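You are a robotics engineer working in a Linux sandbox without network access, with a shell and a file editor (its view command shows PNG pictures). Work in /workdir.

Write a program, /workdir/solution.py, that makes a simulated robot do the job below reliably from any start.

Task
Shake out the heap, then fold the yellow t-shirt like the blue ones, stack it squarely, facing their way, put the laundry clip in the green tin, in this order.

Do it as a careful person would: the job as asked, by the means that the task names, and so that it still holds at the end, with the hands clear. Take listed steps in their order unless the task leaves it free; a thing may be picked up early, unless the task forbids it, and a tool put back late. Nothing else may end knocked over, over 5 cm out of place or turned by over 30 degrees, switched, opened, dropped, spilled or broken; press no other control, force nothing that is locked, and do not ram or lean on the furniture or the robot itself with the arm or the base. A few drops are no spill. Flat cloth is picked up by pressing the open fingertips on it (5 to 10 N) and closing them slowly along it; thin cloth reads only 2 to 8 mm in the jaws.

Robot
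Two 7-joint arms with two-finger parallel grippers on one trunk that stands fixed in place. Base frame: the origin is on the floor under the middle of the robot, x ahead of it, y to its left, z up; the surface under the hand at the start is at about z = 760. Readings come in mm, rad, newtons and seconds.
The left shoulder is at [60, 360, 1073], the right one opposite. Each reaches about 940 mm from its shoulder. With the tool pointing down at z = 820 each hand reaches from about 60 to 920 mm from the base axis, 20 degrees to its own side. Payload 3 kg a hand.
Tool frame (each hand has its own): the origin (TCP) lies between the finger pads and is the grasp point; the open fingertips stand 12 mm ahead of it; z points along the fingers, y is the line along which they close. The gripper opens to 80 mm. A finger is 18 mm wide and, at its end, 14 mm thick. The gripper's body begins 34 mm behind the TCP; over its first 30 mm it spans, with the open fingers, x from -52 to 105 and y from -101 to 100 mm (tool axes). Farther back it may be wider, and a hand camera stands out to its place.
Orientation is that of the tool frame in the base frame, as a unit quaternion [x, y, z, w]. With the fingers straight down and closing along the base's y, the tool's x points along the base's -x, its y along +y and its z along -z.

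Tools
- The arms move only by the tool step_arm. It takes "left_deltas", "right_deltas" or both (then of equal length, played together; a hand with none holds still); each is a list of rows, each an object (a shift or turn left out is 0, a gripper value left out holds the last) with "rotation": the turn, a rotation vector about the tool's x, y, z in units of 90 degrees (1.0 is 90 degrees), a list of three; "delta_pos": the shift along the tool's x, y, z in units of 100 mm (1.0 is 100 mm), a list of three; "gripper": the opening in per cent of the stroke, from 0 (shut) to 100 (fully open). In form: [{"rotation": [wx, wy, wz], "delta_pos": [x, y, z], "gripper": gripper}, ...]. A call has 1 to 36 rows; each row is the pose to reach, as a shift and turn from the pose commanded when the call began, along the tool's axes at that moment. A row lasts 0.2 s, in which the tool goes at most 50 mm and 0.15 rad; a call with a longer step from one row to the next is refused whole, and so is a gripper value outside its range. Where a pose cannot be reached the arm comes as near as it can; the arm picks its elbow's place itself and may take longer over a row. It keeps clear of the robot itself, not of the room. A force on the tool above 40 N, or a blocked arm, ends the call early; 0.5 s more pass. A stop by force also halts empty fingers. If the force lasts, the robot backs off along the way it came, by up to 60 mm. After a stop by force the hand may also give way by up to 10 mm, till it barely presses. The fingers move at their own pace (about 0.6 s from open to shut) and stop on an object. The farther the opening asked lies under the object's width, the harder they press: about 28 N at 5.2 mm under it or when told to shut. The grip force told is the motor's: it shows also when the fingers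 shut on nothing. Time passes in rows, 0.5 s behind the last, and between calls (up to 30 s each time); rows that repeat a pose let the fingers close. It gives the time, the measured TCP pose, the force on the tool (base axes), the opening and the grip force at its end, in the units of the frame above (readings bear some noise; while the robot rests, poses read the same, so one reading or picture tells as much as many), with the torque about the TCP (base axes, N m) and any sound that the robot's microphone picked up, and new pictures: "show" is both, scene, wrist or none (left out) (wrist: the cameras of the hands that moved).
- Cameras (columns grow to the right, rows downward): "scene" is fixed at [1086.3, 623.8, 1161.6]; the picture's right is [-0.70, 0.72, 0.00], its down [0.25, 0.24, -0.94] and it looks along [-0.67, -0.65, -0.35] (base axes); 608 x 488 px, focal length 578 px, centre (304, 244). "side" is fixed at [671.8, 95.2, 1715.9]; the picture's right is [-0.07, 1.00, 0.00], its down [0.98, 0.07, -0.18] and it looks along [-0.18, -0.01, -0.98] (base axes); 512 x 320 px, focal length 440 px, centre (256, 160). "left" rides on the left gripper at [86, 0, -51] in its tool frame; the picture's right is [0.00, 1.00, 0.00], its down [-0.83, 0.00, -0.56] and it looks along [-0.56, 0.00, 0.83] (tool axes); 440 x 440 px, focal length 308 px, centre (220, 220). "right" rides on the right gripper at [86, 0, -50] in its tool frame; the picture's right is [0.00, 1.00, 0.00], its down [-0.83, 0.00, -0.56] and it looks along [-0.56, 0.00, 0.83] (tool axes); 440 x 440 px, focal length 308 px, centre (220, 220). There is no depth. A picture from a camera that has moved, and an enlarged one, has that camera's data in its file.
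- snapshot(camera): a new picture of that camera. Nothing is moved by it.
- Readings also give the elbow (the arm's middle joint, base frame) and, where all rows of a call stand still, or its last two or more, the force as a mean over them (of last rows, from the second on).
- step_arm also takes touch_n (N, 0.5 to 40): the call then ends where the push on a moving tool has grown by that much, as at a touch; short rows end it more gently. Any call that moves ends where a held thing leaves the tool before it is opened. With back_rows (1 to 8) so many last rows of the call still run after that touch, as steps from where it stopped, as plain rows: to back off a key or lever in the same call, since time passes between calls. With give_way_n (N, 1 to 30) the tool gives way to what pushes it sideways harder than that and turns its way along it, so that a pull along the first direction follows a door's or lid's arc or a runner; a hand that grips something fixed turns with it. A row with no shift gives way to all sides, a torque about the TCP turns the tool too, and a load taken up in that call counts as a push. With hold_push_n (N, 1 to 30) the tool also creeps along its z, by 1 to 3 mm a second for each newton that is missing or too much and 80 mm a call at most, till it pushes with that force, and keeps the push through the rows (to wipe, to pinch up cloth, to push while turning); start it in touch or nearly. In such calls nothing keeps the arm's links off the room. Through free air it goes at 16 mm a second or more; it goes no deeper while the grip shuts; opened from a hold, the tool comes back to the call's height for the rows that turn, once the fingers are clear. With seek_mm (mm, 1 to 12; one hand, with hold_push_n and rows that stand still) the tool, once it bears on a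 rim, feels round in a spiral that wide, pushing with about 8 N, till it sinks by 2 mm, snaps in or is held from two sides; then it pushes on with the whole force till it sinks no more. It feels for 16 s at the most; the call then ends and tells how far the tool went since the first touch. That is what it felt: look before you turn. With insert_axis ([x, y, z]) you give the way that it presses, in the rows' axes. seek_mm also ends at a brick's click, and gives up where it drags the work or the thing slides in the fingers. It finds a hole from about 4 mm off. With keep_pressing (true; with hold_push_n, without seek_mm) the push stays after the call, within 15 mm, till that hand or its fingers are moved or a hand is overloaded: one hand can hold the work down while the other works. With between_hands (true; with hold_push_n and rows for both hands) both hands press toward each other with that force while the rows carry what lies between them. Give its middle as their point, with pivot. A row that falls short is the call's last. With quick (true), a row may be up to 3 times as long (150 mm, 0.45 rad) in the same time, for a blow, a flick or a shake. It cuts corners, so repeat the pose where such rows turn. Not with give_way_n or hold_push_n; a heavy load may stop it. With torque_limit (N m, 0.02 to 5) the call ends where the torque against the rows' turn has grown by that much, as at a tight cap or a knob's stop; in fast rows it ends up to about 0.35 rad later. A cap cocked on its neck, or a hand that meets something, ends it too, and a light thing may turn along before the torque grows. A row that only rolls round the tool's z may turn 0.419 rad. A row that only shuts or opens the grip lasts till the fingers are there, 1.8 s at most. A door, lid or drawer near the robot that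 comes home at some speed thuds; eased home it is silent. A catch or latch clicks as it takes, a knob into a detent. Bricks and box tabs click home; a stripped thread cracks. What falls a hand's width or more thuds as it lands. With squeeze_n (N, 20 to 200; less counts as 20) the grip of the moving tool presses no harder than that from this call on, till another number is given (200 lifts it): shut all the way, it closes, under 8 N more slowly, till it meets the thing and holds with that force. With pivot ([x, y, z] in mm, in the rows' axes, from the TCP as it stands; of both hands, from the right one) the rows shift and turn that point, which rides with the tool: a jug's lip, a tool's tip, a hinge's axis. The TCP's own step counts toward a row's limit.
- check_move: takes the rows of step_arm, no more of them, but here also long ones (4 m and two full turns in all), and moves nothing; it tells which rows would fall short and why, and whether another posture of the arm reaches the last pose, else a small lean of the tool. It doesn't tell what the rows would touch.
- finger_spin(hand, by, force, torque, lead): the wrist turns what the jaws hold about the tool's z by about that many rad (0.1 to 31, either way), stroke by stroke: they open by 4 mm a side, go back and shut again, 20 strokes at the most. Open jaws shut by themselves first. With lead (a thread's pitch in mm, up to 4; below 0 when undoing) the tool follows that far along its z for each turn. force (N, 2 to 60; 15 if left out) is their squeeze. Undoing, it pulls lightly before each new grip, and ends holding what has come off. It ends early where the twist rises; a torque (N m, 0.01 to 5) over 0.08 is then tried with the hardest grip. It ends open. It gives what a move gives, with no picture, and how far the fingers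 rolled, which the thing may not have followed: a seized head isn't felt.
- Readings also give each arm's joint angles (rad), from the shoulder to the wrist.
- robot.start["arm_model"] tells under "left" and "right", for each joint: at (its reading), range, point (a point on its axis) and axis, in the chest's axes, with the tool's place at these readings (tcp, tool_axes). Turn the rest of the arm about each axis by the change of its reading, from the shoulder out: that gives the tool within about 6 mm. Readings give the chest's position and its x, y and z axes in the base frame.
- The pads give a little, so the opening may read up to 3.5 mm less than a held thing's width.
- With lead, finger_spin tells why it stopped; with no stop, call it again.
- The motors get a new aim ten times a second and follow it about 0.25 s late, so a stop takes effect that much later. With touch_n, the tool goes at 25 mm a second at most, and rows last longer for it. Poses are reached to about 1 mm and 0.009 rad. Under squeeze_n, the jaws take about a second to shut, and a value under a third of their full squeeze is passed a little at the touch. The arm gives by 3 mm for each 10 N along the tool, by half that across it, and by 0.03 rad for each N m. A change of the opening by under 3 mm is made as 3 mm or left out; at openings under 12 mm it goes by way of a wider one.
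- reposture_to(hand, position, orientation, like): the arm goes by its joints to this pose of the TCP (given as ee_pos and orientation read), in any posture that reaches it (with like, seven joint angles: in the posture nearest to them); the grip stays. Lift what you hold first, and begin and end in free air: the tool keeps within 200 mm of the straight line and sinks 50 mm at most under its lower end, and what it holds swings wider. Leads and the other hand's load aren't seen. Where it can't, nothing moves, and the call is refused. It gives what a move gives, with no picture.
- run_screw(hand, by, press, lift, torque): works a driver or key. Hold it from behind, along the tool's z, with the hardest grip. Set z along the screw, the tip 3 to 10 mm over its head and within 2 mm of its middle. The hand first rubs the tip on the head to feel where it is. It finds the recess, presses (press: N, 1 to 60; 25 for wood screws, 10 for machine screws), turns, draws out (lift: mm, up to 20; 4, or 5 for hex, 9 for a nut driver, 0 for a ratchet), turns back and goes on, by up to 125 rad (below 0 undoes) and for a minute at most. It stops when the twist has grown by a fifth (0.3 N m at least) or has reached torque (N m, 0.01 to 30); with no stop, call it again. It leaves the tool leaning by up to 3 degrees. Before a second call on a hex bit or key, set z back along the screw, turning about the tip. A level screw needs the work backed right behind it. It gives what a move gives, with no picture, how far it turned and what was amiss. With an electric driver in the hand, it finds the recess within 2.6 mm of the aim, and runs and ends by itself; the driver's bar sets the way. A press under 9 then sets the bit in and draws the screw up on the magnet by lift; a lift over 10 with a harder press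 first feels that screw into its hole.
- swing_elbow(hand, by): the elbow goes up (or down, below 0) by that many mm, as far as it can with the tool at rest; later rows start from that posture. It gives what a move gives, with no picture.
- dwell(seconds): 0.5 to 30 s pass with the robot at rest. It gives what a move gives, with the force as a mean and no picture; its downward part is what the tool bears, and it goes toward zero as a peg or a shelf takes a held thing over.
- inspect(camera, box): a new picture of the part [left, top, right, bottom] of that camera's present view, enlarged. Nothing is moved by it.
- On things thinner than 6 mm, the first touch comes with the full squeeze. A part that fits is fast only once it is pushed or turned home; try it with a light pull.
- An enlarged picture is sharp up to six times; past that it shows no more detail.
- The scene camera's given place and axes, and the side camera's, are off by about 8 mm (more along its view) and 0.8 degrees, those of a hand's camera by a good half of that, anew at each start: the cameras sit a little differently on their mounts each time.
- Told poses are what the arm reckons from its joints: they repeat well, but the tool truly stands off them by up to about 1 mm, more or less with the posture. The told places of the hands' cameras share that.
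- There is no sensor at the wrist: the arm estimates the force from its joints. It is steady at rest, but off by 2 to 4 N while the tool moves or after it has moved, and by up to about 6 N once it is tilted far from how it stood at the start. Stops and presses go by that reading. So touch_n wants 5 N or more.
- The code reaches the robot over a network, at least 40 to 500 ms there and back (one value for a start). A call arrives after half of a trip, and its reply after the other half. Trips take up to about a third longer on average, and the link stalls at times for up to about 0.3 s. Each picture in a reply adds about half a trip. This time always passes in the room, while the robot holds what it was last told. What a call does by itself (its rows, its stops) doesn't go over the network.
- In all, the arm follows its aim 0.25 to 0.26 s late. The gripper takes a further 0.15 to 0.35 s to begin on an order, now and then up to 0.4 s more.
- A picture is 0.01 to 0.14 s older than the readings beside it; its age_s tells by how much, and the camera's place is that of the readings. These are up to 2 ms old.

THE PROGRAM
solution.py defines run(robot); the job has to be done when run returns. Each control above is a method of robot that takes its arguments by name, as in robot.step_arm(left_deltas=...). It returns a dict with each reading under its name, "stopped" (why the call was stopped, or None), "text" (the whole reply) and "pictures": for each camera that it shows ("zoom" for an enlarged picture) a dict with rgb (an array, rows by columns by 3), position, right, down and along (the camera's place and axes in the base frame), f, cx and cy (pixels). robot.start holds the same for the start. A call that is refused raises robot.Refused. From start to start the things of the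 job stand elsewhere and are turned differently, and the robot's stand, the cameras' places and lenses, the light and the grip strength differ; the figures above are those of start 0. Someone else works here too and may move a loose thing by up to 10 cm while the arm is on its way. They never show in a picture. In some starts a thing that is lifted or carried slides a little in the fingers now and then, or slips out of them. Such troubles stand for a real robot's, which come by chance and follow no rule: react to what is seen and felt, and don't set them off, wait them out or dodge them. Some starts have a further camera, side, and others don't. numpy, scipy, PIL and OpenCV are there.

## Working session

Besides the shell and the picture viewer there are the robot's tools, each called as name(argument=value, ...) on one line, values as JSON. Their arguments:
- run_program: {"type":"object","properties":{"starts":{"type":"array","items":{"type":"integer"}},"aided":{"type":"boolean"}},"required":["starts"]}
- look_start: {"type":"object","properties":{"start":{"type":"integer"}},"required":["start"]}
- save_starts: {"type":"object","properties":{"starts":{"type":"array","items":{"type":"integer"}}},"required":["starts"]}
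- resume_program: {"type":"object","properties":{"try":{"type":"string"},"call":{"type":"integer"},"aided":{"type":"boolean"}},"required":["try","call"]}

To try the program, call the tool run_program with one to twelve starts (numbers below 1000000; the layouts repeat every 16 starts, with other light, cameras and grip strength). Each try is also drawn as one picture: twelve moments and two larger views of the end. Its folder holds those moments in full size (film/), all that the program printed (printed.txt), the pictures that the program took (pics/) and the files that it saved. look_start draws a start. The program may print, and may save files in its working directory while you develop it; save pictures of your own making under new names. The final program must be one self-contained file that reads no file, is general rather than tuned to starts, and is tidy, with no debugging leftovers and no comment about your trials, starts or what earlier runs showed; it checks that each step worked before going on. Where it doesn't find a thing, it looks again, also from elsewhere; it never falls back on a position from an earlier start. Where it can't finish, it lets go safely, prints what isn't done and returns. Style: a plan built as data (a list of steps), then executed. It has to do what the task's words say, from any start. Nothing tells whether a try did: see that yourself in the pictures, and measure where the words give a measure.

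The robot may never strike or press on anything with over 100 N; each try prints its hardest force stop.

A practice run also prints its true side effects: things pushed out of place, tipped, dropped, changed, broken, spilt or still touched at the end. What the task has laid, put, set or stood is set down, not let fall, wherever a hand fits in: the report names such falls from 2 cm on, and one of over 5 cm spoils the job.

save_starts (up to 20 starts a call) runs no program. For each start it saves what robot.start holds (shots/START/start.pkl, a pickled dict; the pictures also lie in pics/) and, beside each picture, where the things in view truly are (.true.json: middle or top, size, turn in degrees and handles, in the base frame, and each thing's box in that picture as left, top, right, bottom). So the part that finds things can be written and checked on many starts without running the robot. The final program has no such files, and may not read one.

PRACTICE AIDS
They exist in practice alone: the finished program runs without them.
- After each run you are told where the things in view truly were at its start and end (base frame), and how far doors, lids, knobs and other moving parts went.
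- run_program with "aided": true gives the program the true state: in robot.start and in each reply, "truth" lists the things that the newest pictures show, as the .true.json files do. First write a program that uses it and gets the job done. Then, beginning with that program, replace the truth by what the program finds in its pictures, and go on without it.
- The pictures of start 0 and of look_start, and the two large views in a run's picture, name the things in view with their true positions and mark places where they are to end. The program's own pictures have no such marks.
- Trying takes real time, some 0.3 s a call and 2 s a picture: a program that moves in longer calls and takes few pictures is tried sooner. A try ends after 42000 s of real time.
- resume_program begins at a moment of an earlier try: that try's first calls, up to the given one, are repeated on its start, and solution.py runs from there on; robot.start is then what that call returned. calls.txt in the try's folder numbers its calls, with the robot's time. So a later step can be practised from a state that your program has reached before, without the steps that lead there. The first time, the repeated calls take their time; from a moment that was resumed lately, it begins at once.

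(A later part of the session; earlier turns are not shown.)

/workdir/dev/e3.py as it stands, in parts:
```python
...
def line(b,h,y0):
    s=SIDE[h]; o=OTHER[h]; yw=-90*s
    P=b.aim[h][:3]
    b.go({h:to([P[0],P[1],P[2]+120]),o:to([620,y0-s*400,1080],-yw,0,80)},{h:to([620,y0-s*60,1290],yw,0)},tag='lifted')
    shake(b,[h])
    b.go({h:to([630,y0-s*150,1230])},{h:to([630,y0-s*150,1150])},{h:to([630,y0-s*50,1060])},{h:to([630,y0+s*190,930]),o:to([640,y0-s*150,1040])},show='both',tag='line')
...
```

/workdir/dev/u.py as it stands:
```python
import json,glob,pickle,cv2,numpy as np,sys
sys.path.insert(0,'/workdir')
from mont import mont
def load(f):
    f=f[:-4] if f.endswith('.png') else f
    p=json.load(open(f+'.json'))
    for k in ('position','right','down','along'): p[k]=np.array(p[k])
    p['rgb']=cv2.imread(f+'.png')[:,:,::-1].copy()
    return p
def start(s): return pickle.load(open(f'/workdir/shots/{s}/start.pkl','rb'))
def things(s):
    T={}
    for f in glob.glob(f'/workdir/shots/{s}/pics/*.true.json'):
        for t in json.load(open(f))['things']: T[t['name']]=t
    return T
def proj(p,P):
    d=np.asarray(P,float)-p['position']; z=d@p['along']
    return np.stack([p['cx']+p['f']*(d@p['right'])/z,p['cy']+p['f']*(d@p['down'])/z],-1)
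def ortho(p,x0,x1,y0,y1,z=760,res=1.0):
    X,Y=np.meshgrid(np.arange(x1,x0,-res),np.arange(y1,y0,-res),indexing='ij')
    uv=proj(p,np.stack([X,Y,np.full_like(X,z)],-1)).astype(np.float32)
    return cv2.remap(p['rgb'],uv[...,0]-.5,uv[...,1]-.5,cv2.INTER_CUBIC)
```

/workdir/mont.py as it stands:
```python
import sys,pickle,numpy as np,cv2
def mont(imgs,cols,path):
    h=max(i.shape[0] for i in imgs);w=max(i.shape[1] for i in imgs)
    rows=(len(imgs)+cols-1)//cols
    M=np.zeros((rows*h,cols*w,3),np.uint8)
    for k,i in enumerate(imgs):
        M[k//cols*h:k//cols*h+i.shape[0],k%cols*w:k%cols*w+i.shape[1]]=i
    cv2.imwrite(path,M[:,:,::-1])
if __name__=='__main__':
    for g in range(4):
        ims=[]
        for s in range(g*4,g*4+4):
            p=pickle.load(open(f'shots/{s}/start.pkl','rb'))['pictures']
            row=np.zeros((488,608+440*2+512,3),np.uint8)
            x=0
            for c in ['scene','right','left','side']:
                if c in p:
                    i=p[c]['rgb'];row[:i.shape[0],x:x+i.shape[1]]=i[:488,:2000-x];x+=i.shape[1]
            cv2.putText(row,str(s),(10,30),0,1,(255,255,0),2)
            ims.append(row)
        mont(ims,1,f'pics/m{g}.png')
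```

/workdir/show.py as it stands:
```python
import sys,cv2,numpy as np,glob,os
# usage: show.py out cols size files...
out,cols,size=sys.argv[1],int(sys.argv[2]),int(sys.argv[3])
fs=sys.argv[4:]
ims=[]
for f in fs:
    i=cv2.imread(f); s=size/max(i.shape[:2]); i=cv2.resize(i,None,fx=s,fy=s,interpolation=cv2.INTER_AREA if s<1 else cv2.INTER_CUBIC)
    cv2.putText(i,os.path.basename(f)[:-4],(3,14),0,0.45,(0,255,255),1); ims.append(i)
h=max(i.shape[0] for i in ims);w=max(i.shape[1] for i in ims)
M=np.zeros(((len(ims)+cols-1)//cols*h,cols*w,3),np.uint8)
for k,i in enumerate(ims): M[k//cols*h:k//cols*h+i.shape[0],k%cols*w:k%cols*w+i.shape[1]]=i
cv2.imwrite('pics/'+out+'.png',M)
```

run_program(starts=[0,1,2,3,4,5,8,9,10,12], aided=true)

```text
start 0: the program ran to its end; ended at 81 s after 26 calls; force stops 0; side effects: walnut was pushed out of place; picture: runs/005_start0/film.png
truly, at the start (base frame, mm): yellow t-shirt middle [707.0, -97.0, 793.0], its own corners (two of the hem, then the upper outer ends) [[645.0, -97.0, 762.0], [700.0, -90.0, 761.0], [739.0, -191.0, 761.0], [664.0, -25.0, 761.0]], the middle of its top edge [796.0, -117.0, 762.0], 19% lying open; laundry clip middle [623.0, 158.0, 768.0], turned 70.0 degrees; tee tin top [616.0, 305.0, 764.0], turned -84.0 degrees; green tin middle [616.0, 305.0, 775.0], turned -84.0 degrees
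truly, at the end (base frame, mm): yellow t-shirt middle [689.0, 86.0, 782.0], its own corners (two of the hem, then the upper outer ends) [[590.0, 146.0, 762.0], [508.0, 62.0, 702.0], [528.0, 2.0, 750.0], [820.0, 116.0, 806.0]], the middle of its top edge [739.0, 122.0, 764.0], 34% lying open; laundry clip middle [658.0, 167.0, 768.0], turned 99.0 degrees; tee tin top [616.0, 305.0, 764.0], turned -84.0 degrees; shallow wicker basket middle [730.0, -453.0, 790.0], turned -100.0 degrees; folded blue t-shirt middle [899.0, 200.0, 795.0], turned -58.0 degrees; folded blue t-shirt middle [880.0, 182.0, 774.0], turned -78.0 degrees; walnut middle [924.0, -359.0, 783.0], turned -153.0 degrees; cup of rice middle [940.0, -230.0, 786.0], turned 0.0 degrees

start 1: the program ran to its end; ended at 69 s after 26 calls; force stops 0; side effects: none; picture: runs/005_start1/film.png
truly, at the start (base frame, mm): yellow t-shirt middle [707.0, 103.0, 793.0], its own corners (two of the hem, then the upper outer ends) [[645.0, 103.0, 762.0], [700.0, 110.0, 761.0], [739.0, 9.0, 761.0], [664.0, 175.0, 761.0]], the middle of its top edge [796.0, 83.0, 762.0], 19% lying open; laundry clip middle [634.0, 349.0, 768.0], turned 124.0 degrees; tee tin top [623.0, 522.0, 764.0], turned -101.0 degrees; shallow wicker basket middle [684.0, -263.0, 790.0], turned -92.0 degrees; green tin middle [623.0, 522.0, 775.0], turned -101.0 degrees; cup of rice middle [940.0, -30.0, 786.0], turned 0.0 degrees; walnut middle [898.0, -159.0, 783.0], turned -150.0 degrees; walnut middle [898.0, -201.0, 783.0], turned -30.0 degrees; nut bowl middle [910.0, -180.0, 781.0], turned 0.0 degrees; folded blue t-shirt middle [823.0, 384.0, 795.0], turned -87.0 degrees; walnut middle [934.0, -180.0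, 783.0], turned 90.0 degrees
truly, at the end (base frame, mm): yellow t-shirt middle [822.0, 70.0, 776.0], its own corners (two of the hem, then the upper outer ends) [[853.0, -71.0, 804.0], [614.0, -36.0, 768.0], [843.0, -106.0, 761.0], [841.0, 222.0, 768.0]], the middle of its top edge [786.0, 118.0, 775.0], 34% lying open; laundry clip middle [634.0, 349.0, 768.0], turned 124.0 degrees; tee tin top [623.0, 522.0, 764.0], turned -101.0 degrees; folded blue t-shirt middle [823.0, 384.0, 795.0], turned -87.0 degrees; shallow wicker basket middle [684.0, -263.0, 790.0], turned -92.0 degrees; folded blue t-shirt middle [836.0, 378.0, 774.0], turned -89.0 degrees; walnut middle [898.0, -159.0, 783.0], turned -150.0 degrees; flat wooden tray middle [830.0, 381.0, 764.0], turned -88.0 degrees; walnut middle [898.0, -201.0, 783.0], turned -30.0 degrees; nut bowl middle [910.0, -180.0, 781.0], turned 0.0 degrees

start 2: the program ran to its end; ended at 80 s after 25 calls; force stops 0; side effects: none; picture: runs/005_start2/film.png
truly, at the start (base frame, mm): yellow t-shirt middle [703.0, 97.0, 793.0], its own corners (two of the hem, then the upper outer ends) [[765.0, 97.0, 762.0], [710.0, 90.0, 761.0], [671.0, 191.0, 761.0], [746.0, 25.0, 761.0]], the middle of its top edge [614.0, 117.0, 762.0], 20% lying open; laundry clip middle [600.0, 375.0, 768.0], turned 159.0 degrees; tee tin top [632.0, 501.0, 764.0], turned -82.0 degrees; green tin middle [632.0, 501.0, 775.0], turned -82.0 degrees
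truly, at the end (base frame, mm): yellow t-shirt middle [714.0, 30.0, 761.0], its own corners (two of the hem, then the upper outer ends) [[622.0, 278.0, 763.0], [860.0, 180.0, 770.0], [889.0, -79.0, 789.0], [535.0, -13.0, 666.0]], the middle of its top edge [674.0, -144.0, 763.0], 83% lying open; laundry clip middle [600.0, 375.0, 768.0], turned 159.0 degrees; tee tin top [632.0, 501.0, 764.0], turned -82.0 degrees; folded blue t-shirt middle [861.0, 383.0, 795.0], turned -95.0 degrees; shallow wicker basket middle [689.0, -286.0, 790.0], turned -87.0 degrees; walnut middle [898.0, -159.0, 783.0], turned -150.0 degrees; folded blue t-shirt middle [871.0, 369.0, 774.0], turned -98.0 degrees; walnut middle [898.0, -201.0, 783.0], turned -30.0 degrees; nut bowl middle [910.0, -180.0, 781.0], turned 0.0 degrees

start 3: the program ran to its end; ended at 79 s after 25 calls; force stops 0; side effects: none; picture: runs/005_start3/film.png
truly, at the start (base frame, mm): yellow t-shirt middle [703.0, 97.0, 793.0], its own corners (two of the hem, then the upper outer ends) [[765.0, 97.0, 762.0], [710.0, 90.0, 761.0], [671.0, 191.0, 761.0], [746.0, 25.0, 761.0]], the middle of its top edge [614.0, 117.0, 762.0], 20% lying open; laundry clip middle [633.0, 417.0, 768.0], turned -175.0 degrees; tee tin top [644.0, 549.0, 764.0], turned -97.0 degrees; green tin middle [644.0, 549.0, 775.0], turned -97.0 degrees
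truly, at the end (base frame, mm): yellow t-shirt middle [702.0, -163.0, 807.0], its own corners (two of the hem, then the upper outer ends) [[592.0, -75.0, 766.0], [824.0, -109.0, 801.0], [797.0, -107.0, 761.0], [718.0, -201.0, 766.0]], the middle of its top edge [601.0, -156.0, 802.0], 25% lying open; laundry clip middle [633.0, 417.0, 768.0], turned -175.0 degrees; tee tin top [644.0, 549.0, 764.0], turned -97.0 degrees; shallow wicker basket middle [748.0, -258.0, 790.0], turned -98.0 degrees; folded blue t-shirt middle [880.0, 388.0, 795.0], turned -95.0 degrees; folded blue t-shirt middle [890.0, 375.0, 774.0], turned -98.0 degrees; cup of rice middle [940.0, -30.0, 786.0], turned 0.0 degrees; walnut middle [938.0, -159.0, 783.0], turned -153.0 degrees
truly, parts that move: nutcracker lever turns from -7 (shut) to 100 (open) degrees: 100 at the start, 100 to 100 on the way, 100 at the end

start 4: the program ran to its end; ended at 81 s after 26 calls; force stops 0; side effects: walnut was pushed out of place; walnut was pushed out of place; walnut was pushed out of place; nut bowl was pushed out of place; picture: runs/005_start4/film.png
truly, at the start (base frame, mm): yellow t-shirt middle [703.0, 147.0, 793.0], its own corners (two of the hem, then the upper outer ends) [[765.0, 147.0, 762.0], [710.0, 140.0, 761.0], [671.0, 241.0, 761.0], [746.0, 75.0, 761.0]], the middle of its top edge [614.0, 167.0, 762.0], 20% lying open; laundry clip middle [599.0, 377.0, 768.0], turned 18.0 degrees; tee tin top [625.0, 527.0, 764.0], turned -99.0 degrees; green tin middle [625.0, 527.0, 775.0], turned -99.0 degrees; shallow wicker basket middle [681.0, -227.0, 790.0], turned -90.0 degrees
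truly, at the end (base frame, mm): yellow t-shirt middle [750.0, -111.0, 790.0], its own corners (two of the hem, then the upper outer ends) [[639.0, -118.0, 806.0], [790.0, -131.0, 783.0], [753.0, -102.0, 790.0], [646.0, 41.0, 768.0]], the middle of its top edge [636.0, -156.0, 801.0], 27% lying open; laundry clip middle [599.0, 377.0, 768.0], turned 18.0 degrees; tee tin top [625.0, 527.0, 764.0], turned -99.0 degrees; shallow wicker basket middle [784.0, -173.0, 790.0], turned -124.0 degrees; folded blue t-shirt middle [822.0, 439.0, 795.0], turned -88.0 degrees; folded blue t-shirt middle [833.0, 431.0, 774.0], turned -91.0 degrees; flat wooden tray middle [829.0, 436.0, 764.0], turned -90.0 degrees
truly, parts that move: nutcracker lever turns from -7 (shut) to 100 (open) degrees: 100 at the start, 100 to 100 on the way, 100 at the end

start 5: the program ran to its end; ended at 76 s after 26 calls; force stops 0; side effects: none; picture: runs/005_start5/film.png
truly, at the start (base frame, mm): yellow t-shirt middle [707.0, 103.0, 793.0], its own corners (two of the hem, then the upper outer ends) [[645.0, 103.0, 762.0], [700.0, 110.0, 761.0], [739.0, 9.0, 761.0], [664.0, 175.0, 761.0]], the middle of its top edge [796.0, 83.0, 762.0], 19% lying open; laundry clip middle [636.0, 346.0, 768.0], turned 55.0 degrees; tee tin top [630.0, 549.0, 764.0], turned -109.0 degrees; green tin middle [630.0, 549.0, 775.0], turned -109.0 degrees; shallow wicker basket middle [684.0, -293.0, 790.0], turned -91.0 degrees; cup of rice middle [940.0, -30.0, 786.0], turned 0.0 degrees; walnut middle [898.0, -159.0, 783.0], turned -150.0 degrees; walnut middle [898.0, -201.0, 783.0], turned -30.0 degrees
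truly, at the end (base frame, mm): yellow t-shirt middle [680.0, 287.0, 778.0], its own corners (two of the hem, then the upper outer ends) [[584.0, 371.0, 770.0], [522.0, 277.0, 675.0], [548.0, 275.0, 726.0], [822.0, 305.0, 808.0]], the middle of its top edge [731.0, 310.0, 783.0], 41% lying open; tee tin top [630.0, 549.0, 764.0], turned -109.0 degrees; folded blue t-shirt middle [877.0, 412.0, 795.0], turned -65.0 degrees; folded blue t-shirt middle [850.0, 369.0, 774.0], turned -94.0 degrees; walnut middle [898.0, -159.0, 783.0], turned -150.0 degrees; shallow wicker basket middle [684.0, -293.0, 790.0], turned -91.0 degrees; walnut middle [898.0, -201.0, 783.0], turned -30.0 degrees; flat wooden tray middle [846.0, 375.0, 764.0], turned -92.0 degrees; nut bowl middle [910.0, -180.0, 781.0], turned 0.0 degrees; cup of rice middle [940.0, -30.0, 786.0], turned 0.0 degrees

start 8: the program ran to its end; ended at 81 s after 26 calls; force stops 0; side effects: none; picture: runs/005_start8/film.png
truly, at the start (base frame, mm): yellow t-shirt middle [703.0, -3.0, 793.0], its own corners (two of the hem, then the upper outer ends) [[765.0, -3.0, 762.0], [710.0, -10.0, 761.0], [671.0, 91.0, 761.0], [746.0, -75.0, 761.0]], the middle of its top edge [614.0, 17.0, 762.0], 20% lying open; laundry clip middle [635.0, 252.0, 768.0], turned -72.0 degrees; tee tin top [620.0, 398.0, 764.0], turned -93.0 degrees; green tin middle [620.0, 398.0, 775.0], turned -93.0 degrees; shallow wicker basket middle [686.0, -345.0, 790.0], turned -91.0 degrees; folded blue t-shirt middle [836.0, 279.0, 795.0], turned -92.0 degrees
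truly, at the end (base frame, mm): yellow t-shirt middle [721.0, -42.0, 767.0], its own corners (two of the hem, then the upper outer ends) [[619.0, -169.0, 771.0], [837.0, -173.0, 781.0], [849.0, 145.0, 788.0], [540.0, -31.0, 688.0]], the middle of its top edge [683.0, 116.0, 762.0], 66% lying open; laundry clip middle [635.0, 252.0, 768.0], turned -72.0 degrees; tee tin top [620.0, 398.0, 764.0], turned -93.0 degrees; folded blue t-shirt middle [836.0, 279.0, 795.0], turned -92.0 degrees; shallow wicker basket middle [686.0, -345.0, 790.0], turned -91.0 degrees; folded blue t-shirt middle [846.0, 268.0, 774.0], turned -95.0 degrees; walnut middle [898.0, -259.0, 783.0], turned -150.0 degrees; walnut middle [898.0, -301.0, 783.0], turned -30.0 degrees; flat wooden tray middle [843.0, 275.0, 764.0], turned -93.0 degrees; nut bowl middle [910.0, -280.0, 781.0], turned 0.0 degrees; cup of rice middle [940.0, -130.0, 786.0], turned 0.0 degrees

start 9: the program ran to its end; ended at 80 s after 26 calls; force stops 0; side effects: none; picture: runs/005_start9/film.png
truly, at the start (base frame, mm): yellow t-shirt middle [703.0, -103.0, 793.0], its own corners (two of the hem, then the upper outer ends) [[765.0, -103.0, 762.0], [710.0, -110.0, 761.0], [671.0, -9.0, 761.0], [746.0, -175.0, 761.0]], the middle of its top edge [614.0, -83.0, 762.0], 20% lying open; laundry clip middle [600.0, 187.0, 768.0], turned -81.0 degrees; tee tin top [621.0, 321.0, 764.0], turned -96.0 degrees; green tin middle [621.0, 321.0, 775.0], turned -96.0 degrees; cup of rice middle [940.0, -230.0, 786.0], turned 0.0 degrees; walnut middle [898.0, -359.0, 783.0], turned -150.0 degrees; shallow wicker basket middle [694.0, -465.0, 790.0], turned -87.0 degrees; nut bowl middle [910.0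, -380.0, 781.0], turned 0.0 degrees; walnut middle [898.0, -401.0, 783.0], turned -30.0 degrees; walnut middle [934.0, -380.0, 783.0], turned 90.0 degrees
truly, at the end (base frame, mm): yellow t-shirt middle [715.0, -151.0, 761.0], its own corners (two of the hem, then the upper outer ends) [[619.0, -289.0, 784.0], [869.0, -268.0, 790.0], [927.0, -16.0, 772.0], [533.0, -103.0, 672.0]], the middle of its top edge [674.0, 38.0, 762.0], 80% lying open; laundry clip middle [600.0, 187.0, 768.0], turned -81.0 degrees; tee tin top [621.0, 321.0, 764.0], turned -96.0 degrees; folded blue t-shirt middle [826.0, 220.0, 795.0], turned -92.0 degrees; shallow wicker basket middle [694.0, -465.0, 790.0], turned -87.0 degrees; folded blue t-shirt middle [836.0, 209.0, 774.0], turned -95.0 degrees; walnut middle [898.0, -359.0, 783.0], turned -150.0 degrees; walnut middle [898.0, -401.0, 783.0], turned -30.0 degrees; flat wooden tray middle [833.0, 216.0, 764.0], turned -94.0 degrees; nut bowl middle [910.0, -380.0, 781.0], turned 0.0 degrees

start 10: the program ran to its end; ended at 80 s after 25 calls; force stops 0; side effects: none; picture: runs/005_start10/film.png
truly, at the start (base frame, mm): yellow t-shirt middle [707.0, 103.0, 793.0], its own corners (two of the hem, then the upper outer ends) [[645.0, 103.0, 762.0], [700.0, 110.0, 761.0], [739.0, 9.0, 761.0], [664.0, 175.0, 761.0]], the middle of its top edge [796.0, 83.0, 762.0], 19% lying open; laundry clip middle [642.0, 338.0, 768.0], turned -153.0 degrees; tee tin top [630.0, 487.0, 764.0], turned -84.0 degrees; green tin middle [630.0, 487.0, 775.0], turned -84.0 degrees
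truly, at the end (base frame, mm): yellow t-shirt middle [715.0, 277.0, 786.0], its own corners (two of the hem, then the upper outer ends) [[822.0, 344.0, 811.0], [731.0, 271.0, 773.0], [525.0, 291.0, 705.0], [851.0, 304.0, 822.0]], the middle of its top edge [738.0, 218.0, 762.0], 26% lying open; laundry clip middle [669.0, 350.0, 768.0], turned -149.0 degrees; tee tin top [630.0, 487.0, 764.0], turned -84.0 degrees; shallow wicker basket middle [691.0, -242.0, 790.0], turned -85.0 degrees; walnut middle [898.0, -159.0, 783.0], turned -150.0 degrees; walnut middle [898.0, -201.0, 783.0], turned -30.0 degrees; folded blue t-shirt middle [907.0, 408.0, 795.0], turned -66.0 degrees; folded blue t-shirt middle [891.0, 372.0, 774.0], turned -91.0 degrees; nut bowl middle [910.0, -180.0, 781.0], turned 0.0 degrees; cup of rice middle [940.0, -30.0, 786.0], turned 0.0 degrees
truly, parts that move: nutcracker lever turns from -7 (shut) to 100 (open) degrees: 100 at the start, 100 to 100 on the way, 100 at the end

start 12: the program ran to its end; ended at 83 s after 26 calls; force stops 0; side effects: none; picture: runs/005_start12/film.png
truly, at the start (base frame, mm): yellow t-shirt middle [707.0, 3.0, 793.0], its own corners (two of the hem, then the upper outer ends) [[645.0, 3.0, 762.0], [700.0, 10.0, 761.0], [739.0, -91.0, 761.0], [664.0, 75.0, 761.0]], the middle of its top edge [796.0, -17.0, 762.0], 19% lying open; laundry clip middle [620.0, 243.0, 768.0], turned 95.0 degrees; tee tin top [629.0, 415.0, 764.0], turned -94.0 degrees; green tin middle [629.0, 415.0, 775.0], turned -94.0 degrees
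truly, at the end (base frame, mm): yellow t-shirt middle [835.0, -5.0, 774.0], its own corners (two of the hem, then the upper outer ends) [[758.0, 102.0, 776.0], [606.0, -73.0, 765.0], [819.0, -221.0, 761.0], [894.0, 117.0, 799.0]], the middle of its top edge [815.0, -3.0, 778.0], 48% lying open; laundry clip middle [620.0, 243.0, 768.0], turned 95.0 degrees; tee tin top [629.0, 415.0, 764.0], turned -94.0 degrees; folded blue t-shirt middle [837.0, 264.0, 795.0], turned -89.0 degrees; folded blue t-shirt middle [848.0, 256.0, 774.0], turned -91.0 degrees; shallow wicker basket middle [688.0, -389.0, 790.0], turned -88.0 degrees; walnut middle [898.0, -259.0, 783.0], turned -150.0 degrees; flat wooden tray middle [844.0, 261.0, 764.0], turned -90.0 degrees; walnut middle [898.0, -301.0, 783.0], turned -30.0 degrees; nut bowl middle [910.0, -280.0, 781.0], turned 0.0 degrees
```

```bash
cd /workdir; cat runs/005_start2/log.txt | cut -c1-170; for s in 0 1 3 4 5 8 9 10 12; do echo $s $(grep -E "^var|dist|FAIL|^end" runs/005_start$s/log.txt | cut -c1-30); done; F=""; for s in 2 8 9 12; do F="$F $(ls runs/005_start$s/pics/*right.png | tail -1) $(ls runs/005_start$s/pics/*left.png | tail -1)"; done; python3 show.py a 4 440 $F
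```

```text
var 0
look      t=3.1 real=10 L [620, 499, 1080] 80.0 [-3, -1, -2] R [702, 10, 1100] 80.0 [2, 0, 2] 
      own [[765, 97, 762], [710, 90, 761], [671, 191, 761], [746, 25, 761]] neck [614, 117, 762] open 0.2 top 884.0
tip [703.  -3. 766.] [0.06 1.   0.  ]
choose right [704.  19. 766.] [-1.    0.06  0.  ] (np.float64(2.8973252876597684), np.float64(85.0), 0)
above     t=6.0 real=43 L [620, 499, 1080] 80.0 [-3, -1, -2] R [704, 19, 783] 49.9 [1, 1, 0] 
      own [[765, 97, 762], [710, 90, 761], [671, 191, 761], [747, 26, 761]] neck [614, 117, 762] open 0.2 top 879.0
pinched   t=10.3 real=388 L [620, 499, 1080] 80.0 [-3, -1, -2] R [706, 20, 778] 4.6 [2, 0, 7] 
      own [[765, 97, 762], [710, 90, 761], [671, 191, 761], [733, 28, 761]] neck [613, 112, 762] open 0.18 top 877.0
lifted    t=13.9 real=656 L [620, 499, 1080] 80.0 [-3, 0, -1] R [620, 161, 1286] 4.3 [1, 0, -1] 
      own [[639, 128, 966], [655, 230, 849], [584, 213, 923], [615, 176, 1228]] neck [600, 138, 1150] open 0.13 top 1291.0
shaken    t=15.9 real=721 L [620, 500, 1080] 80.0 [-1, 2, -3] R [620, 161, 1286] 4.3 [1, 1, -1] 
      own [[637, 116, 968], [649, 203, 845], [595, 196, 919], [618, 178, 1226]] neck [592, 137, 1150] open 0.12 top 1290.0
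line      t=20.9 real=880 L [640, 250, 1040] 80.0 [-2, 1, -3] R [629, -89, 926] 4.3 [2, 2, -1] 
      own [[631, 98, 762], [664, 288, 762], [569, 170, 761], [615, -84, 863]] neck [606, -63, 780] open 0.4 top 930.0
tip [670. 282. 766.] [-0.05 -1.    0.  ]
choose left [669. 260. 766.] [ 1.   -0.05  0.  ] (np.float64(10.862814089882455), np.float64(-92.5), 0)
above     t=23.6 real=960 L [669, 260, 784] 49.9 [-1, 0, -2] R [629, -89, 926] 4.3 [2, 1, -2] 
      own [[631, 98, 762], [664, 287, 762], [569, 170, 761], [614, -84, 863]] neck [605, -63, 781] open 0.4 top 930.0
pinched   t=29.9 real=1184 L [671, 259, 775] 3.9 [0, -1, 7] R [629, -89, 926] 4.3 [2, 1, -2] 
      own [[631, 99, 762], [664, 274, 775], [571, 171, 761], [614, -84, 863]] neck [601, -62, 781] open 0.38 top 930.0
up        t=33.4 real=1294 L [601, 234, 1144] 3.8 [0, 2, -1] R [600, -94, 1146] 4.3 [1, 1, 0] 
      own [[594, 100, 889], [596, 250, 1143], [571, 114, 830], [582, -89, 1085]] neck [579, -78, 996] open 0.21 top 1150.0
taut FAIL t=37.3 real=1389 L [603, 299, 1144] 3.8 [-1, 0, -2] R [600, -159, 1146] 4.3 [2, 4, 1] stopped in row 15 (left hand): the force on the tool changed by as much as
      own [[629, 93, 940], [601, 317, 1138], [583, 123, 885], [581, -154, 1084]] neck [583, -102, 1002] open 0.16 top 1151.0
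dist 458.1
eased     t=39.0 real=1428 L [599, 293, 1151] 3.8 [-2, 1, -4] R [601, -154, 1150] 4.3 [1, 2, 0] 
      own [[623, 95, 939], [597, 311, 1144], [585, 123, 883], [584, -148, 1088]] neck [585, -102, 1004] open 0.15 top 1157.0
shaken    t=40.9 real=1471 L [597, 293, 1154] 3.8 [-2, 0, -1] R [599, -154, 1154] 4.3 [1, 2, 2] 
      own [[589, 92, 934], [595, 311, 1147], [605, 57, 917], [577, -151, 1091]] neck [553, -103, 1013] open 0.17 top 1160.0
diag      t=42.3 real=1512 L [538, 293, 1091] 3.8 [0, -2, -2] R [540, -154, 1090] 4.3 [0, 3, 0] 
      own [[542, 93, 869], [536, 312, 1084], [466, 123, 826], [522, -151, 1025]] neck [514, -106, 944] open 0.2 top 1097.0
laid      t=45.6 real=1611 L [799, 295, 872] 3.8 [-1, 0, -1] R [801, -153, 871] 4.3 [0, 2, 0] 
      own [[672, 95, 762], [797, 313, 865], [572, 120, 765], [763, -142, 832]] neck [704, -106, 762] open 0.45 top 878.0
look      t=49.8 real=1723 L [798, 295, 870] 3.6 [-2, 1, 0] R [650, -32, 1100] 80.0 [2, 0, 0] 
      own [[663, 110, 762], [795, 313, 865], [560, 125, 764], [776, -103, 785]] neck [709, -83, 762] open 0.48 top 877.0
tip [562. 128. 766.] [ 0.95 -0.31  0.  ]
choose right [583. 121. 766.] [0.31 0.95 0.  ] (np.float64(19.296785299382048), np.float64(160.0), 0)
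above     t=53.1 real=1796 L [798, 295, 871] 3.6 [-2, 1, -2] R [584, 122, 786] 49.9 [2, 1, 0] 
      own [[663, 110, 762], [795, 313, 865], [560, 125, 764], [776, -103, 785]] neck [709, -83, 762] open 0.48 top 877.0
pinched   t=59.5 real=2000 L [798, 295, 871] 3.6 [-2, 1, -3] R [584, 122, 774] 4.5 [1, 1, 7] 
      own [[662, 112, 762], [795, 313, 865], [563, 123, 769], [776, -103, 785]] neck [705, -77, 762] open 0.47 top 877.0
up        t=62.7 real=2088 L [599, 216, 1200] 3.8 [-1, 0, -3] R [600, -75, 1197] 4.5 [1, 3, -1] 
      own [[578, 253, 896], [596, 234, 1194], [595, -53, 1193], [609, -7, 761]] neck [557, -122, 971] open 0.14 top 1206.0
taut FAIL t=65.0 real=2160 L [599, 242, 1200] 2.4 [0, -4, -2] R [600, -101, 1197] 4.5 [0, 4, -1] stopped in row 7 (left hand): the force on the tool changed by as much as
      own [[592, 239, 890], [597, 256, 1183], [595, -79, 1194], [638, 6, 764]] neck [586, -123, 965] open 0.14 top 1204.0
dist 342.9
eased     t=66.1 real=2191 L [600, 235, 1200] 2.4 [-1, -3, -2] R [601, -96, 1200] 4.5 [0, 2, -1] 
      own [[597, 242, 889], [597, 250, 1183], [596, -74, 1197], [631, 3, 761]] neck [594, -134, 968] open 0.14 top 1207.0
shaken    t=68.0 real=2241 L [597, 235, 1205] 2.4 [-2, -2, -2] R [597, -95, 1205] 4.5 [0, 3, 0] 
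      own [[553, 249, 903], [595, 250, 1188], [593, -73, 1202], [619, -1, 764]] neck [569, -129, 975] open 0.17 top 1211.0
flat hang t=69.6 real=2282 L [479, 236, 1130] 2.4 [0, -1, -2] R [480, -96, 1129] 4.5 [2, 3, -2] 
      own [[432, 248, 824], [477, 250, 1113], [475, -75, 1126], [584, 10, 761]] neck [456, -129, 896] open 0.2 top 1136.0
laid      t=74.3 real=2415 L [860, 236, 830] 2.4 [-1, 0, -4] R [859, -96, 830] 4.6 [2, 3, -1] 
      own [[600, 275, 763], [859, 250, 813], [855, -74, 828], [519, -13, 670]] neck [675, -143, 763] open 0.82 top 836.0
end       t=78.9 real=2491 L [719, 301, 1181] 60.4 [-2, 2, -1] R [720, -130, 1180] 60.3 [1, 1, 0] 
      own [[622, 278, 763], [860, 180, 770], [889, -79, 789], [535, -13, 666]] neck [674, -144, 763] open 0.83 top 791.0
0 var 3 taut FAIL t=38.8 real=1266 L [ dist 400.1 dist 501.29999999999995 end t=80.2 real=2463 L [
1 var 2 taut FAIL t=34.2 real=1250 L [ dist 452.1 taut FAIL t=55.1 real=2098 L [ dist 297.70000000000005 end t=68.1 real=2558 L [
3 var 1 dist 500.0 dist 499.59999999999997 end t=78.1 real=2209 L [
4 var 3 dist 500.4 dist 499.2 end t=80.4 real=2199 L [
5 var 3 taut FAIL t=39.2 real=1290 L [ dist 445.1 above FAIL t=52.0 real=1671 L dist 498.70000000000005 end t=75.7 real=2346 L [
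8 var 2 taut FAIL t=39.0 real=1183 L [ dist 466.0 taut FAIL t=65.8 real=2139 L [ dist 363.1 end t=79.7 real=2484 L [
9 var 3 taut FAIL t=35.7 real=966 L [6 dist 469.3 taut FAIL t=64.7 real=1863 L [ dist 366.20000000000005 end t=79.0 real=2247 L [
10 var 0 taut FAIL t=39.5 real=1290 L [ dist 471.5 above FAIL t=53.5 real=1747 L dist 499.9 end t=79.2 real=2540 L [
12 var 3 taut FAIL t=39.8 real=1427 L [ dist 416.3 taut FAIL t=68.2 real=2546 L [ dist 363.5 end t=82.0 real=2823 L [
```

View /workdir/pics/a.png

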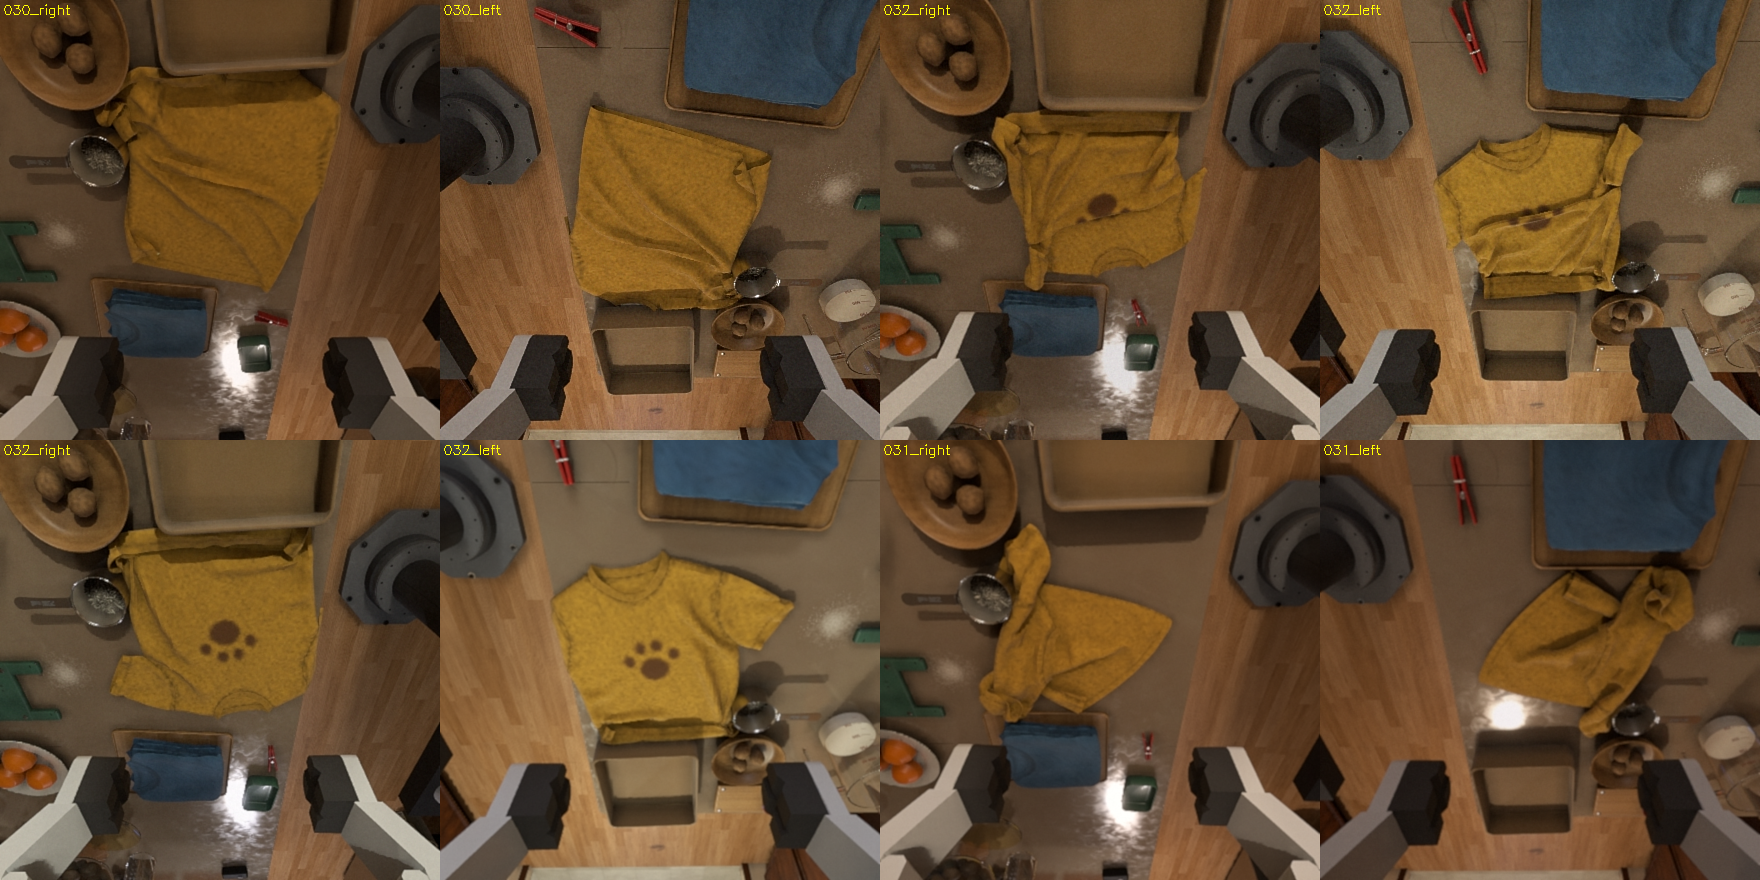

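```bash
cd /workdir; for s in 0 3 4 5 10; do echo "== $s"; grep -E -A1 "^(pinched|up|taut|eased|shaken|laid|above FAIL)" runs/005_start$s/log.txt | grep -v "^--" | grep -v own | cut -c1-130 | sed 's/real=[0-9]*//'; grep '!' runs/005_start$s/log.txt; done
cat > dev/t2.py <<'E'
from u import *
ims=[]
for s,y0 in ((9,-100),(2,100)):
    f=sorted(glob.glob(f'/workdir/runs/005_start{s}/pics/*left.png'))[-1]
    a=ortho(load(f),500,1000,y0-280,y0+260,z=764,res=0.7)
    a=np.clip(a*1.3,0,255).astype(np.uint8)
    for x in range(500,1000,50):
        r=int((1000-x)/.7); cv2.line(a,(0,r),(12,r),(255,255,255),1); cv2.putText(a,str(x),(0,r-2),0,.4,(255,255,0))
        for y in range(y0-250,y0+260,50):
            c=int((y0+260-y)/.7); cv2.circle(a,(c,r),1,(0,255,255),-1); cv2.putText(a,str(y),(c-10,12),0,.4,(255,255,0))
    ims.append(a)
mont(ims,2,'/workdir/pics/a.png')
E
cd dev; python3 t2.py
```

```text
== 0
pinched   t=16.7  L [695, -27, 779] 8.4 [-2, -1, 7] R [620, -500, 1080] 80.1 [1, -1, 0] 
shaken    t=22.0  L [619, -161, 1285] 8.1 [-2, -1, -2] R [620, -500, 1080] 80.1 [0, -1, 0] 
pinched   t=32.9  L [630, 90, 927] 8.1 [-1, 0, 1] R [620, -160, 774] 3.9 [2, -1, 7] 
up        t=35.5  L [599, 16, 1146] 8.1 [-1, 0, -1] R [599, -275, 1148] 3.9 [1, -1, 0] 
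taut FAIL t=38.8  L [599, 71, 1147] 7.8 [0, -4, 1] R [600, -330, 1148] 3.9 [0, 3, 0] stopped in row 13 (left hand): the f
eased     t=39.7  L [601, 65, 1151] 7.8 [0, -2, 0] R [600, -324, 1150] 3.9 [0, 2, 1] 
shaken    t=41.5  L [601, 63, 1150] 7.8 [-1, -2, -1] R [599, -324, 1150] 3.9 [0, 0, 0] 
laid      t=45.6  L [800, 63, 870] 7.8 [-1, -2, 1] R [800, -323, 870] 3.9 [-1, 1, 1] 
pinched   t=55.8  L [800, 64, 870] 7.8 [-1, -1, 1] R [570, -36, 774] 0.0 [-2, -3, 7] 
up        t=59.2  L [600, 4, 1199] 7.8 [1, 0, 0] R [600, -264, 1197] 0.0 [0, -1, 0] 
taut      t=64.7  L [601, 121, 1200] 7.8 [-1, -1, -1] R [600, -380, 1197] 0.0 [0, 0, 0] 
eased     t=65.6  L [601, 114, 1200] 7.8 [-1, -1, 0] R [600, -375, 1197] 0.0 [2, -2, 0] 
shaken    t=67.7  L [600, 114, 1201] 7.8 [-3, 1, 0] R [600, -375, 1197] 0.0 [0, 1, 0] 
laid      t=74.6  L [860, 116, 831] 7.8 [-2, -1, 2] R [860, -375, 832] 0.0 [-5, -2, 11] 
== 3
pinched   t=12.8  L [620, 500, 1080] 80.0 [-2, 0, 0] R [698, 24, 778] 6.6 [0, 0, 6] 
shaken    t=18.1  L [620, 500, 1080] 80.0 [0, 0, -2] R [620, 160, 1286] 6.0 [-1, 0, 1] 
pinched   t=27.4  L [636, 242, 775] 0.0 [1, 0, 6] R [630, -90, 927] 5.2 [0, 0, 2] 
up        t=29.9  L [602, 235, 1147] 0.0 [1, 0, 0] R [601, -94, 1147] 5.2 [-2, 0, 1] 
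taut      t=34.0  L [602, 320, 1148] 0.0 [0, 0, 0] R [601, -180, 1147] 5.2 [-2, 1, 0] 
eased     t=34.9  L [602, 313, 1148] 0.0 [-1, 1, 0] R [602, -174, 1147] 5.2 [-2, -1, 0] 
shaken    t=37.3  L [602, 313, 1149] 0.0 [0, 2, -1] R [600, -174, 1149] 5.2 [-1, 1, 0] 
laid      t=42.9  L [800, 314, 866] 0.0 [0, 0, 1] R [800, -174, 867] 5.2 [-1, 0, 0] 
pinched   t=56.9  L [800, 314, 866] 0.0 [-1, 0, 1] R [536, -70, 772] 4.8 [-3, 1, 6] 
up        t=60.7  L [603, 235, 1197] 0.0 [1, 0, 0] R [604, -94, 1197] 4.8 [-2, -1, 0] 
taut      t=64.7  L [603, 320, 1198] 0.0 [-1, 2, 0] R [603, -180, 1198] 4.8 [-1, 1, 1] 
eased     t=65.6  L [603, 313, 1197] 0.0 [0, 1, 0] R [604, -173, 1198] 4.8 [-2, 0, 1] 
shaken    t=67.3  L [601, 313, 1201] 0.0 [-1, 0, 2] R [602, -173, 1201] 4.8 [-1, -1, 2] 
laid      t=73.3  L [860, 314, 826] 0.0 [1, 0, 0] R [861, -175, 831] 5.0 [-10, 1, 11] 
== 4
pinched   t=10.6  L [692, 259, 774] 0.0 [1, 2, 7] R [620, -300, 1080] 79.9 [3, -1, -1] 
shaken    t=16.3  L [620, 39, 1286] 0.0 [1, 1, -1] R [620, -300, 1080] 79.9 [3, 1, -1] 
pinched   t=29.7  L [629, 290, 926] 0.0 [0, 1, 0] R [714, 66, 778] 6.5 [-1, -1, 7] 
up        t=32.6  L [600, 210, 1145] 0.0 [0, 1, 0] R [601, -72, 1145] 6.3 [2, 2, -2] 
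taut      t=37.7  L [599, 319, 1146] 0.0 [-2, -1, 0] R [601, -182, 1146] 6.3 [0, -1, -1] 
eased     t=38.6  L [599, 314, 1146] 0.0 [1, 1, 0] R [601, -176, 1146] 6.3 [0, 1, -2] 
shaken    t=41.2  L [599, 313, 1147] 0.0 [-1, 0, 0] R [601, -176, 1145] 6.3 [1, 0, 0] 
laid      t=47.0  L [799, 314, 866] 0.0 [0, 2, 0] R [800, -174, 866] 6.3 [2, 0, -1] 
pinched   t=58.5  L [799, 315, 866] 0.0 [1, 0, 0] R [575, -96, 776] 2.7 [0, 0, 8] 
up        t=61.4  L [599, 235, 1195] 0.0 [0, 2, 0] R [602, -94, 1196] 2.5 [3, 1, -4] 
taut      t=65.5  L [599, 320, 1197] 0.0 [0, 1, 0] R [602, -180, 1196] 2.5 [0, -2, 0] 
eased     t=66.4  L [600, 313, 1196] 0.0 [0, 2, -1] R [601, -172, 1196] 2.5 [0, 0, 0] 
shaken    t=68.2  L [597, 313, 1200] 0.0 [0, 1, 0] R [600, -171, 1200] 2.5 [0, 0, 1] 
laid      t=75.1  L [859, 314, 826] 0.0 [-1, 1, -1] R [859, -175, 824] 2.5 [-3, 2, 2] 
== 5
pinched   t=14.8  L [699, 183, 779] 8.1 [0, -2, 7] R [620, -300, 1080] 79.9 [1, 0, 0] 
shaken    t=20.2  L [620, 38, 1285] 7.4 [0, -1, 0] R [620, -300, 1080] 79.9 [2, -2, 1] 
pinched   t=33.5  L [629, 289, 926] 7.4 [-1, 0, 0] R [569, 16, 776] 5.5 [1, -1, 6] 
up        t=36.0  L [600, 227, 1146] 7.4 [-1, -1, -1] R [600, -88, 1149] 5.5 [1, 0, 0] 
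taut FAIL t=39.2  L [599, 293, 1146] 7.4 [-1, -1, 1] R [600, -152, 1148] 0.0 [2, -1, 1] stopped in row 14 (right hand): t
eased     t=40.1  L [600, 286, 1149] 7.4 [0, 0, -1] R [600, -146, 1150] 0.0 [1, -1, 1] 
shaken    t=41.8  L [601, 287, 1149] 7.4 [0, 0, -3] R [600, -147, 1149] 0.0 [3, -1, 3] 
laid      t=47.1  L [800, 286, 871] 7.4 [0, -1, -1] R [800, -147, 870] 0.0 [4, -1, 1] 
above FAIL t=52.0  L [800, 287, 871] 7.4 [1, 0, -1] R [612, 93, 1008] 49.6 [1, -1, 2] 
pinched   t=54.3  L [800, 286, 871] 7.4 [1, 0, -1] R [612, 92, 1003] 0.0 [1, -2, 3] 
up        t=57.0  L [600, 221, 1200] 7.4 [0, -1, -1] R [601, -80, 1200] 0.0 [2, 0, 0] 
taut      t=62.3  L [600, 320, 1199] 7.4 [0, -2, -1] R [602, -179, 1201] 0.0 [0, -2, 0] 
eased     t=63.3  L [600, 314, 1199] 7.4 [-1, -2, -1] R [602, -173, 1200] 0.0 [2, -1, 1] 
shaken    t=64.9  L [598, 314, 1203] 7.4 [-1, -1, 2] R [600, -172, 1204] 0.0 [2, -1, 2] 
laid      t=71.5  L [861, 314, 830] 7.8 [-2, -1, 2] R [862, -172, 831] 0.0 [1, 0, 3] 
      ! stopped in row 14 (right hand): the held thing left the tool; the commanded pose is now the measured one
      ! right hand out of reach, approached as far as the arm can: row 5 (row 5: the arm would meet the other arm; short by 21.0 mm and 0.07 rad)
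== 10
pinched   t=12.5  L [620, 499, 1080] 80.0 [1, 1, 0] R [748, 20, 776] 4.6 [-1, -1, 7] 
shaken    t=17.8  L [619, 499, 1081] 80.0 [0, 2, 1] R [617, 163, 1288] 4.5 [1, 0, 1] 
pinched   t=31.8  L [625, 272, 777] 6.1 [0, 0, 7] R [628, -88, 926] 4.3 [0, 0, 1] 
up        t=35.3  L [600, 232, 1146] 5.2 [0, 0, 0] R [598, -92, 1146] 4.3 [0, -1, 1] 
taut FAIL t=39.5  L [599, 306, 1146] 5.2 [1, -4, 1] R [598, -166, 1147] 4.3 [0, 3, 1] stopped in row 17 (left hand): the 
eased     t=40.5  L [600, 301, 1151] 5.2 [0, -2, 0] R [600, -160, 1150] 4.3 [0, 1, 0] 
shaken    t=42.3  L [599, 300, 1153] 5.2 [0, -2, 1] R [598, -160, 1153] 4.3 [-1, 1, 0] 
laid      t=46.6  L [800, 302, 872] 5.2 [1, -1, 0] R [799, -159, 870] 4.3 [0, 2, 2] 
above FAIL t=53.5  L [800, 302, 871] 5.2 [2, 1, 1] R [717, 68, 948] 49.9 [1, -1, 0] 
pinched   t=55.6  L [800, 302, 871] 5.2 [2, 1, 1] R [720, 65, 940] 0.0 [1, 0, 0] 
up        t=58.7  L [599, 201, 1200] 5.2 [0, -1, 0] R [600, -61, 1199] 0.0 [1, -1, 1] 
taut      t=64.5  L [600, 320, 1201] 5.2 [0, 0, 0] R [599, -180, 1199] 0.0 [0, -1, 0] 
eased     t=65.5  L [600, 315, 1201] 5.2 [1, 1, 0] R [599, -173, 1200] 0.0 [1, -1, 0] 
shaken    t=67.3  L [599, 314, 1204] 5.2 [0, 1, 0] R [598, -173, 1203] 0.0 [0, -1, 2] 
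laid      t=74.7  L [861, 316, 831] 5.2 [1, 1, 2] R [861, -174, 830] 0.0 [0, -1, 0] 
      ! right hand out of reach, approached as far as the arm can: row 8 (row 8: the arm would meet the other arm; short by 19.0 mm and 0.105 rad)
```

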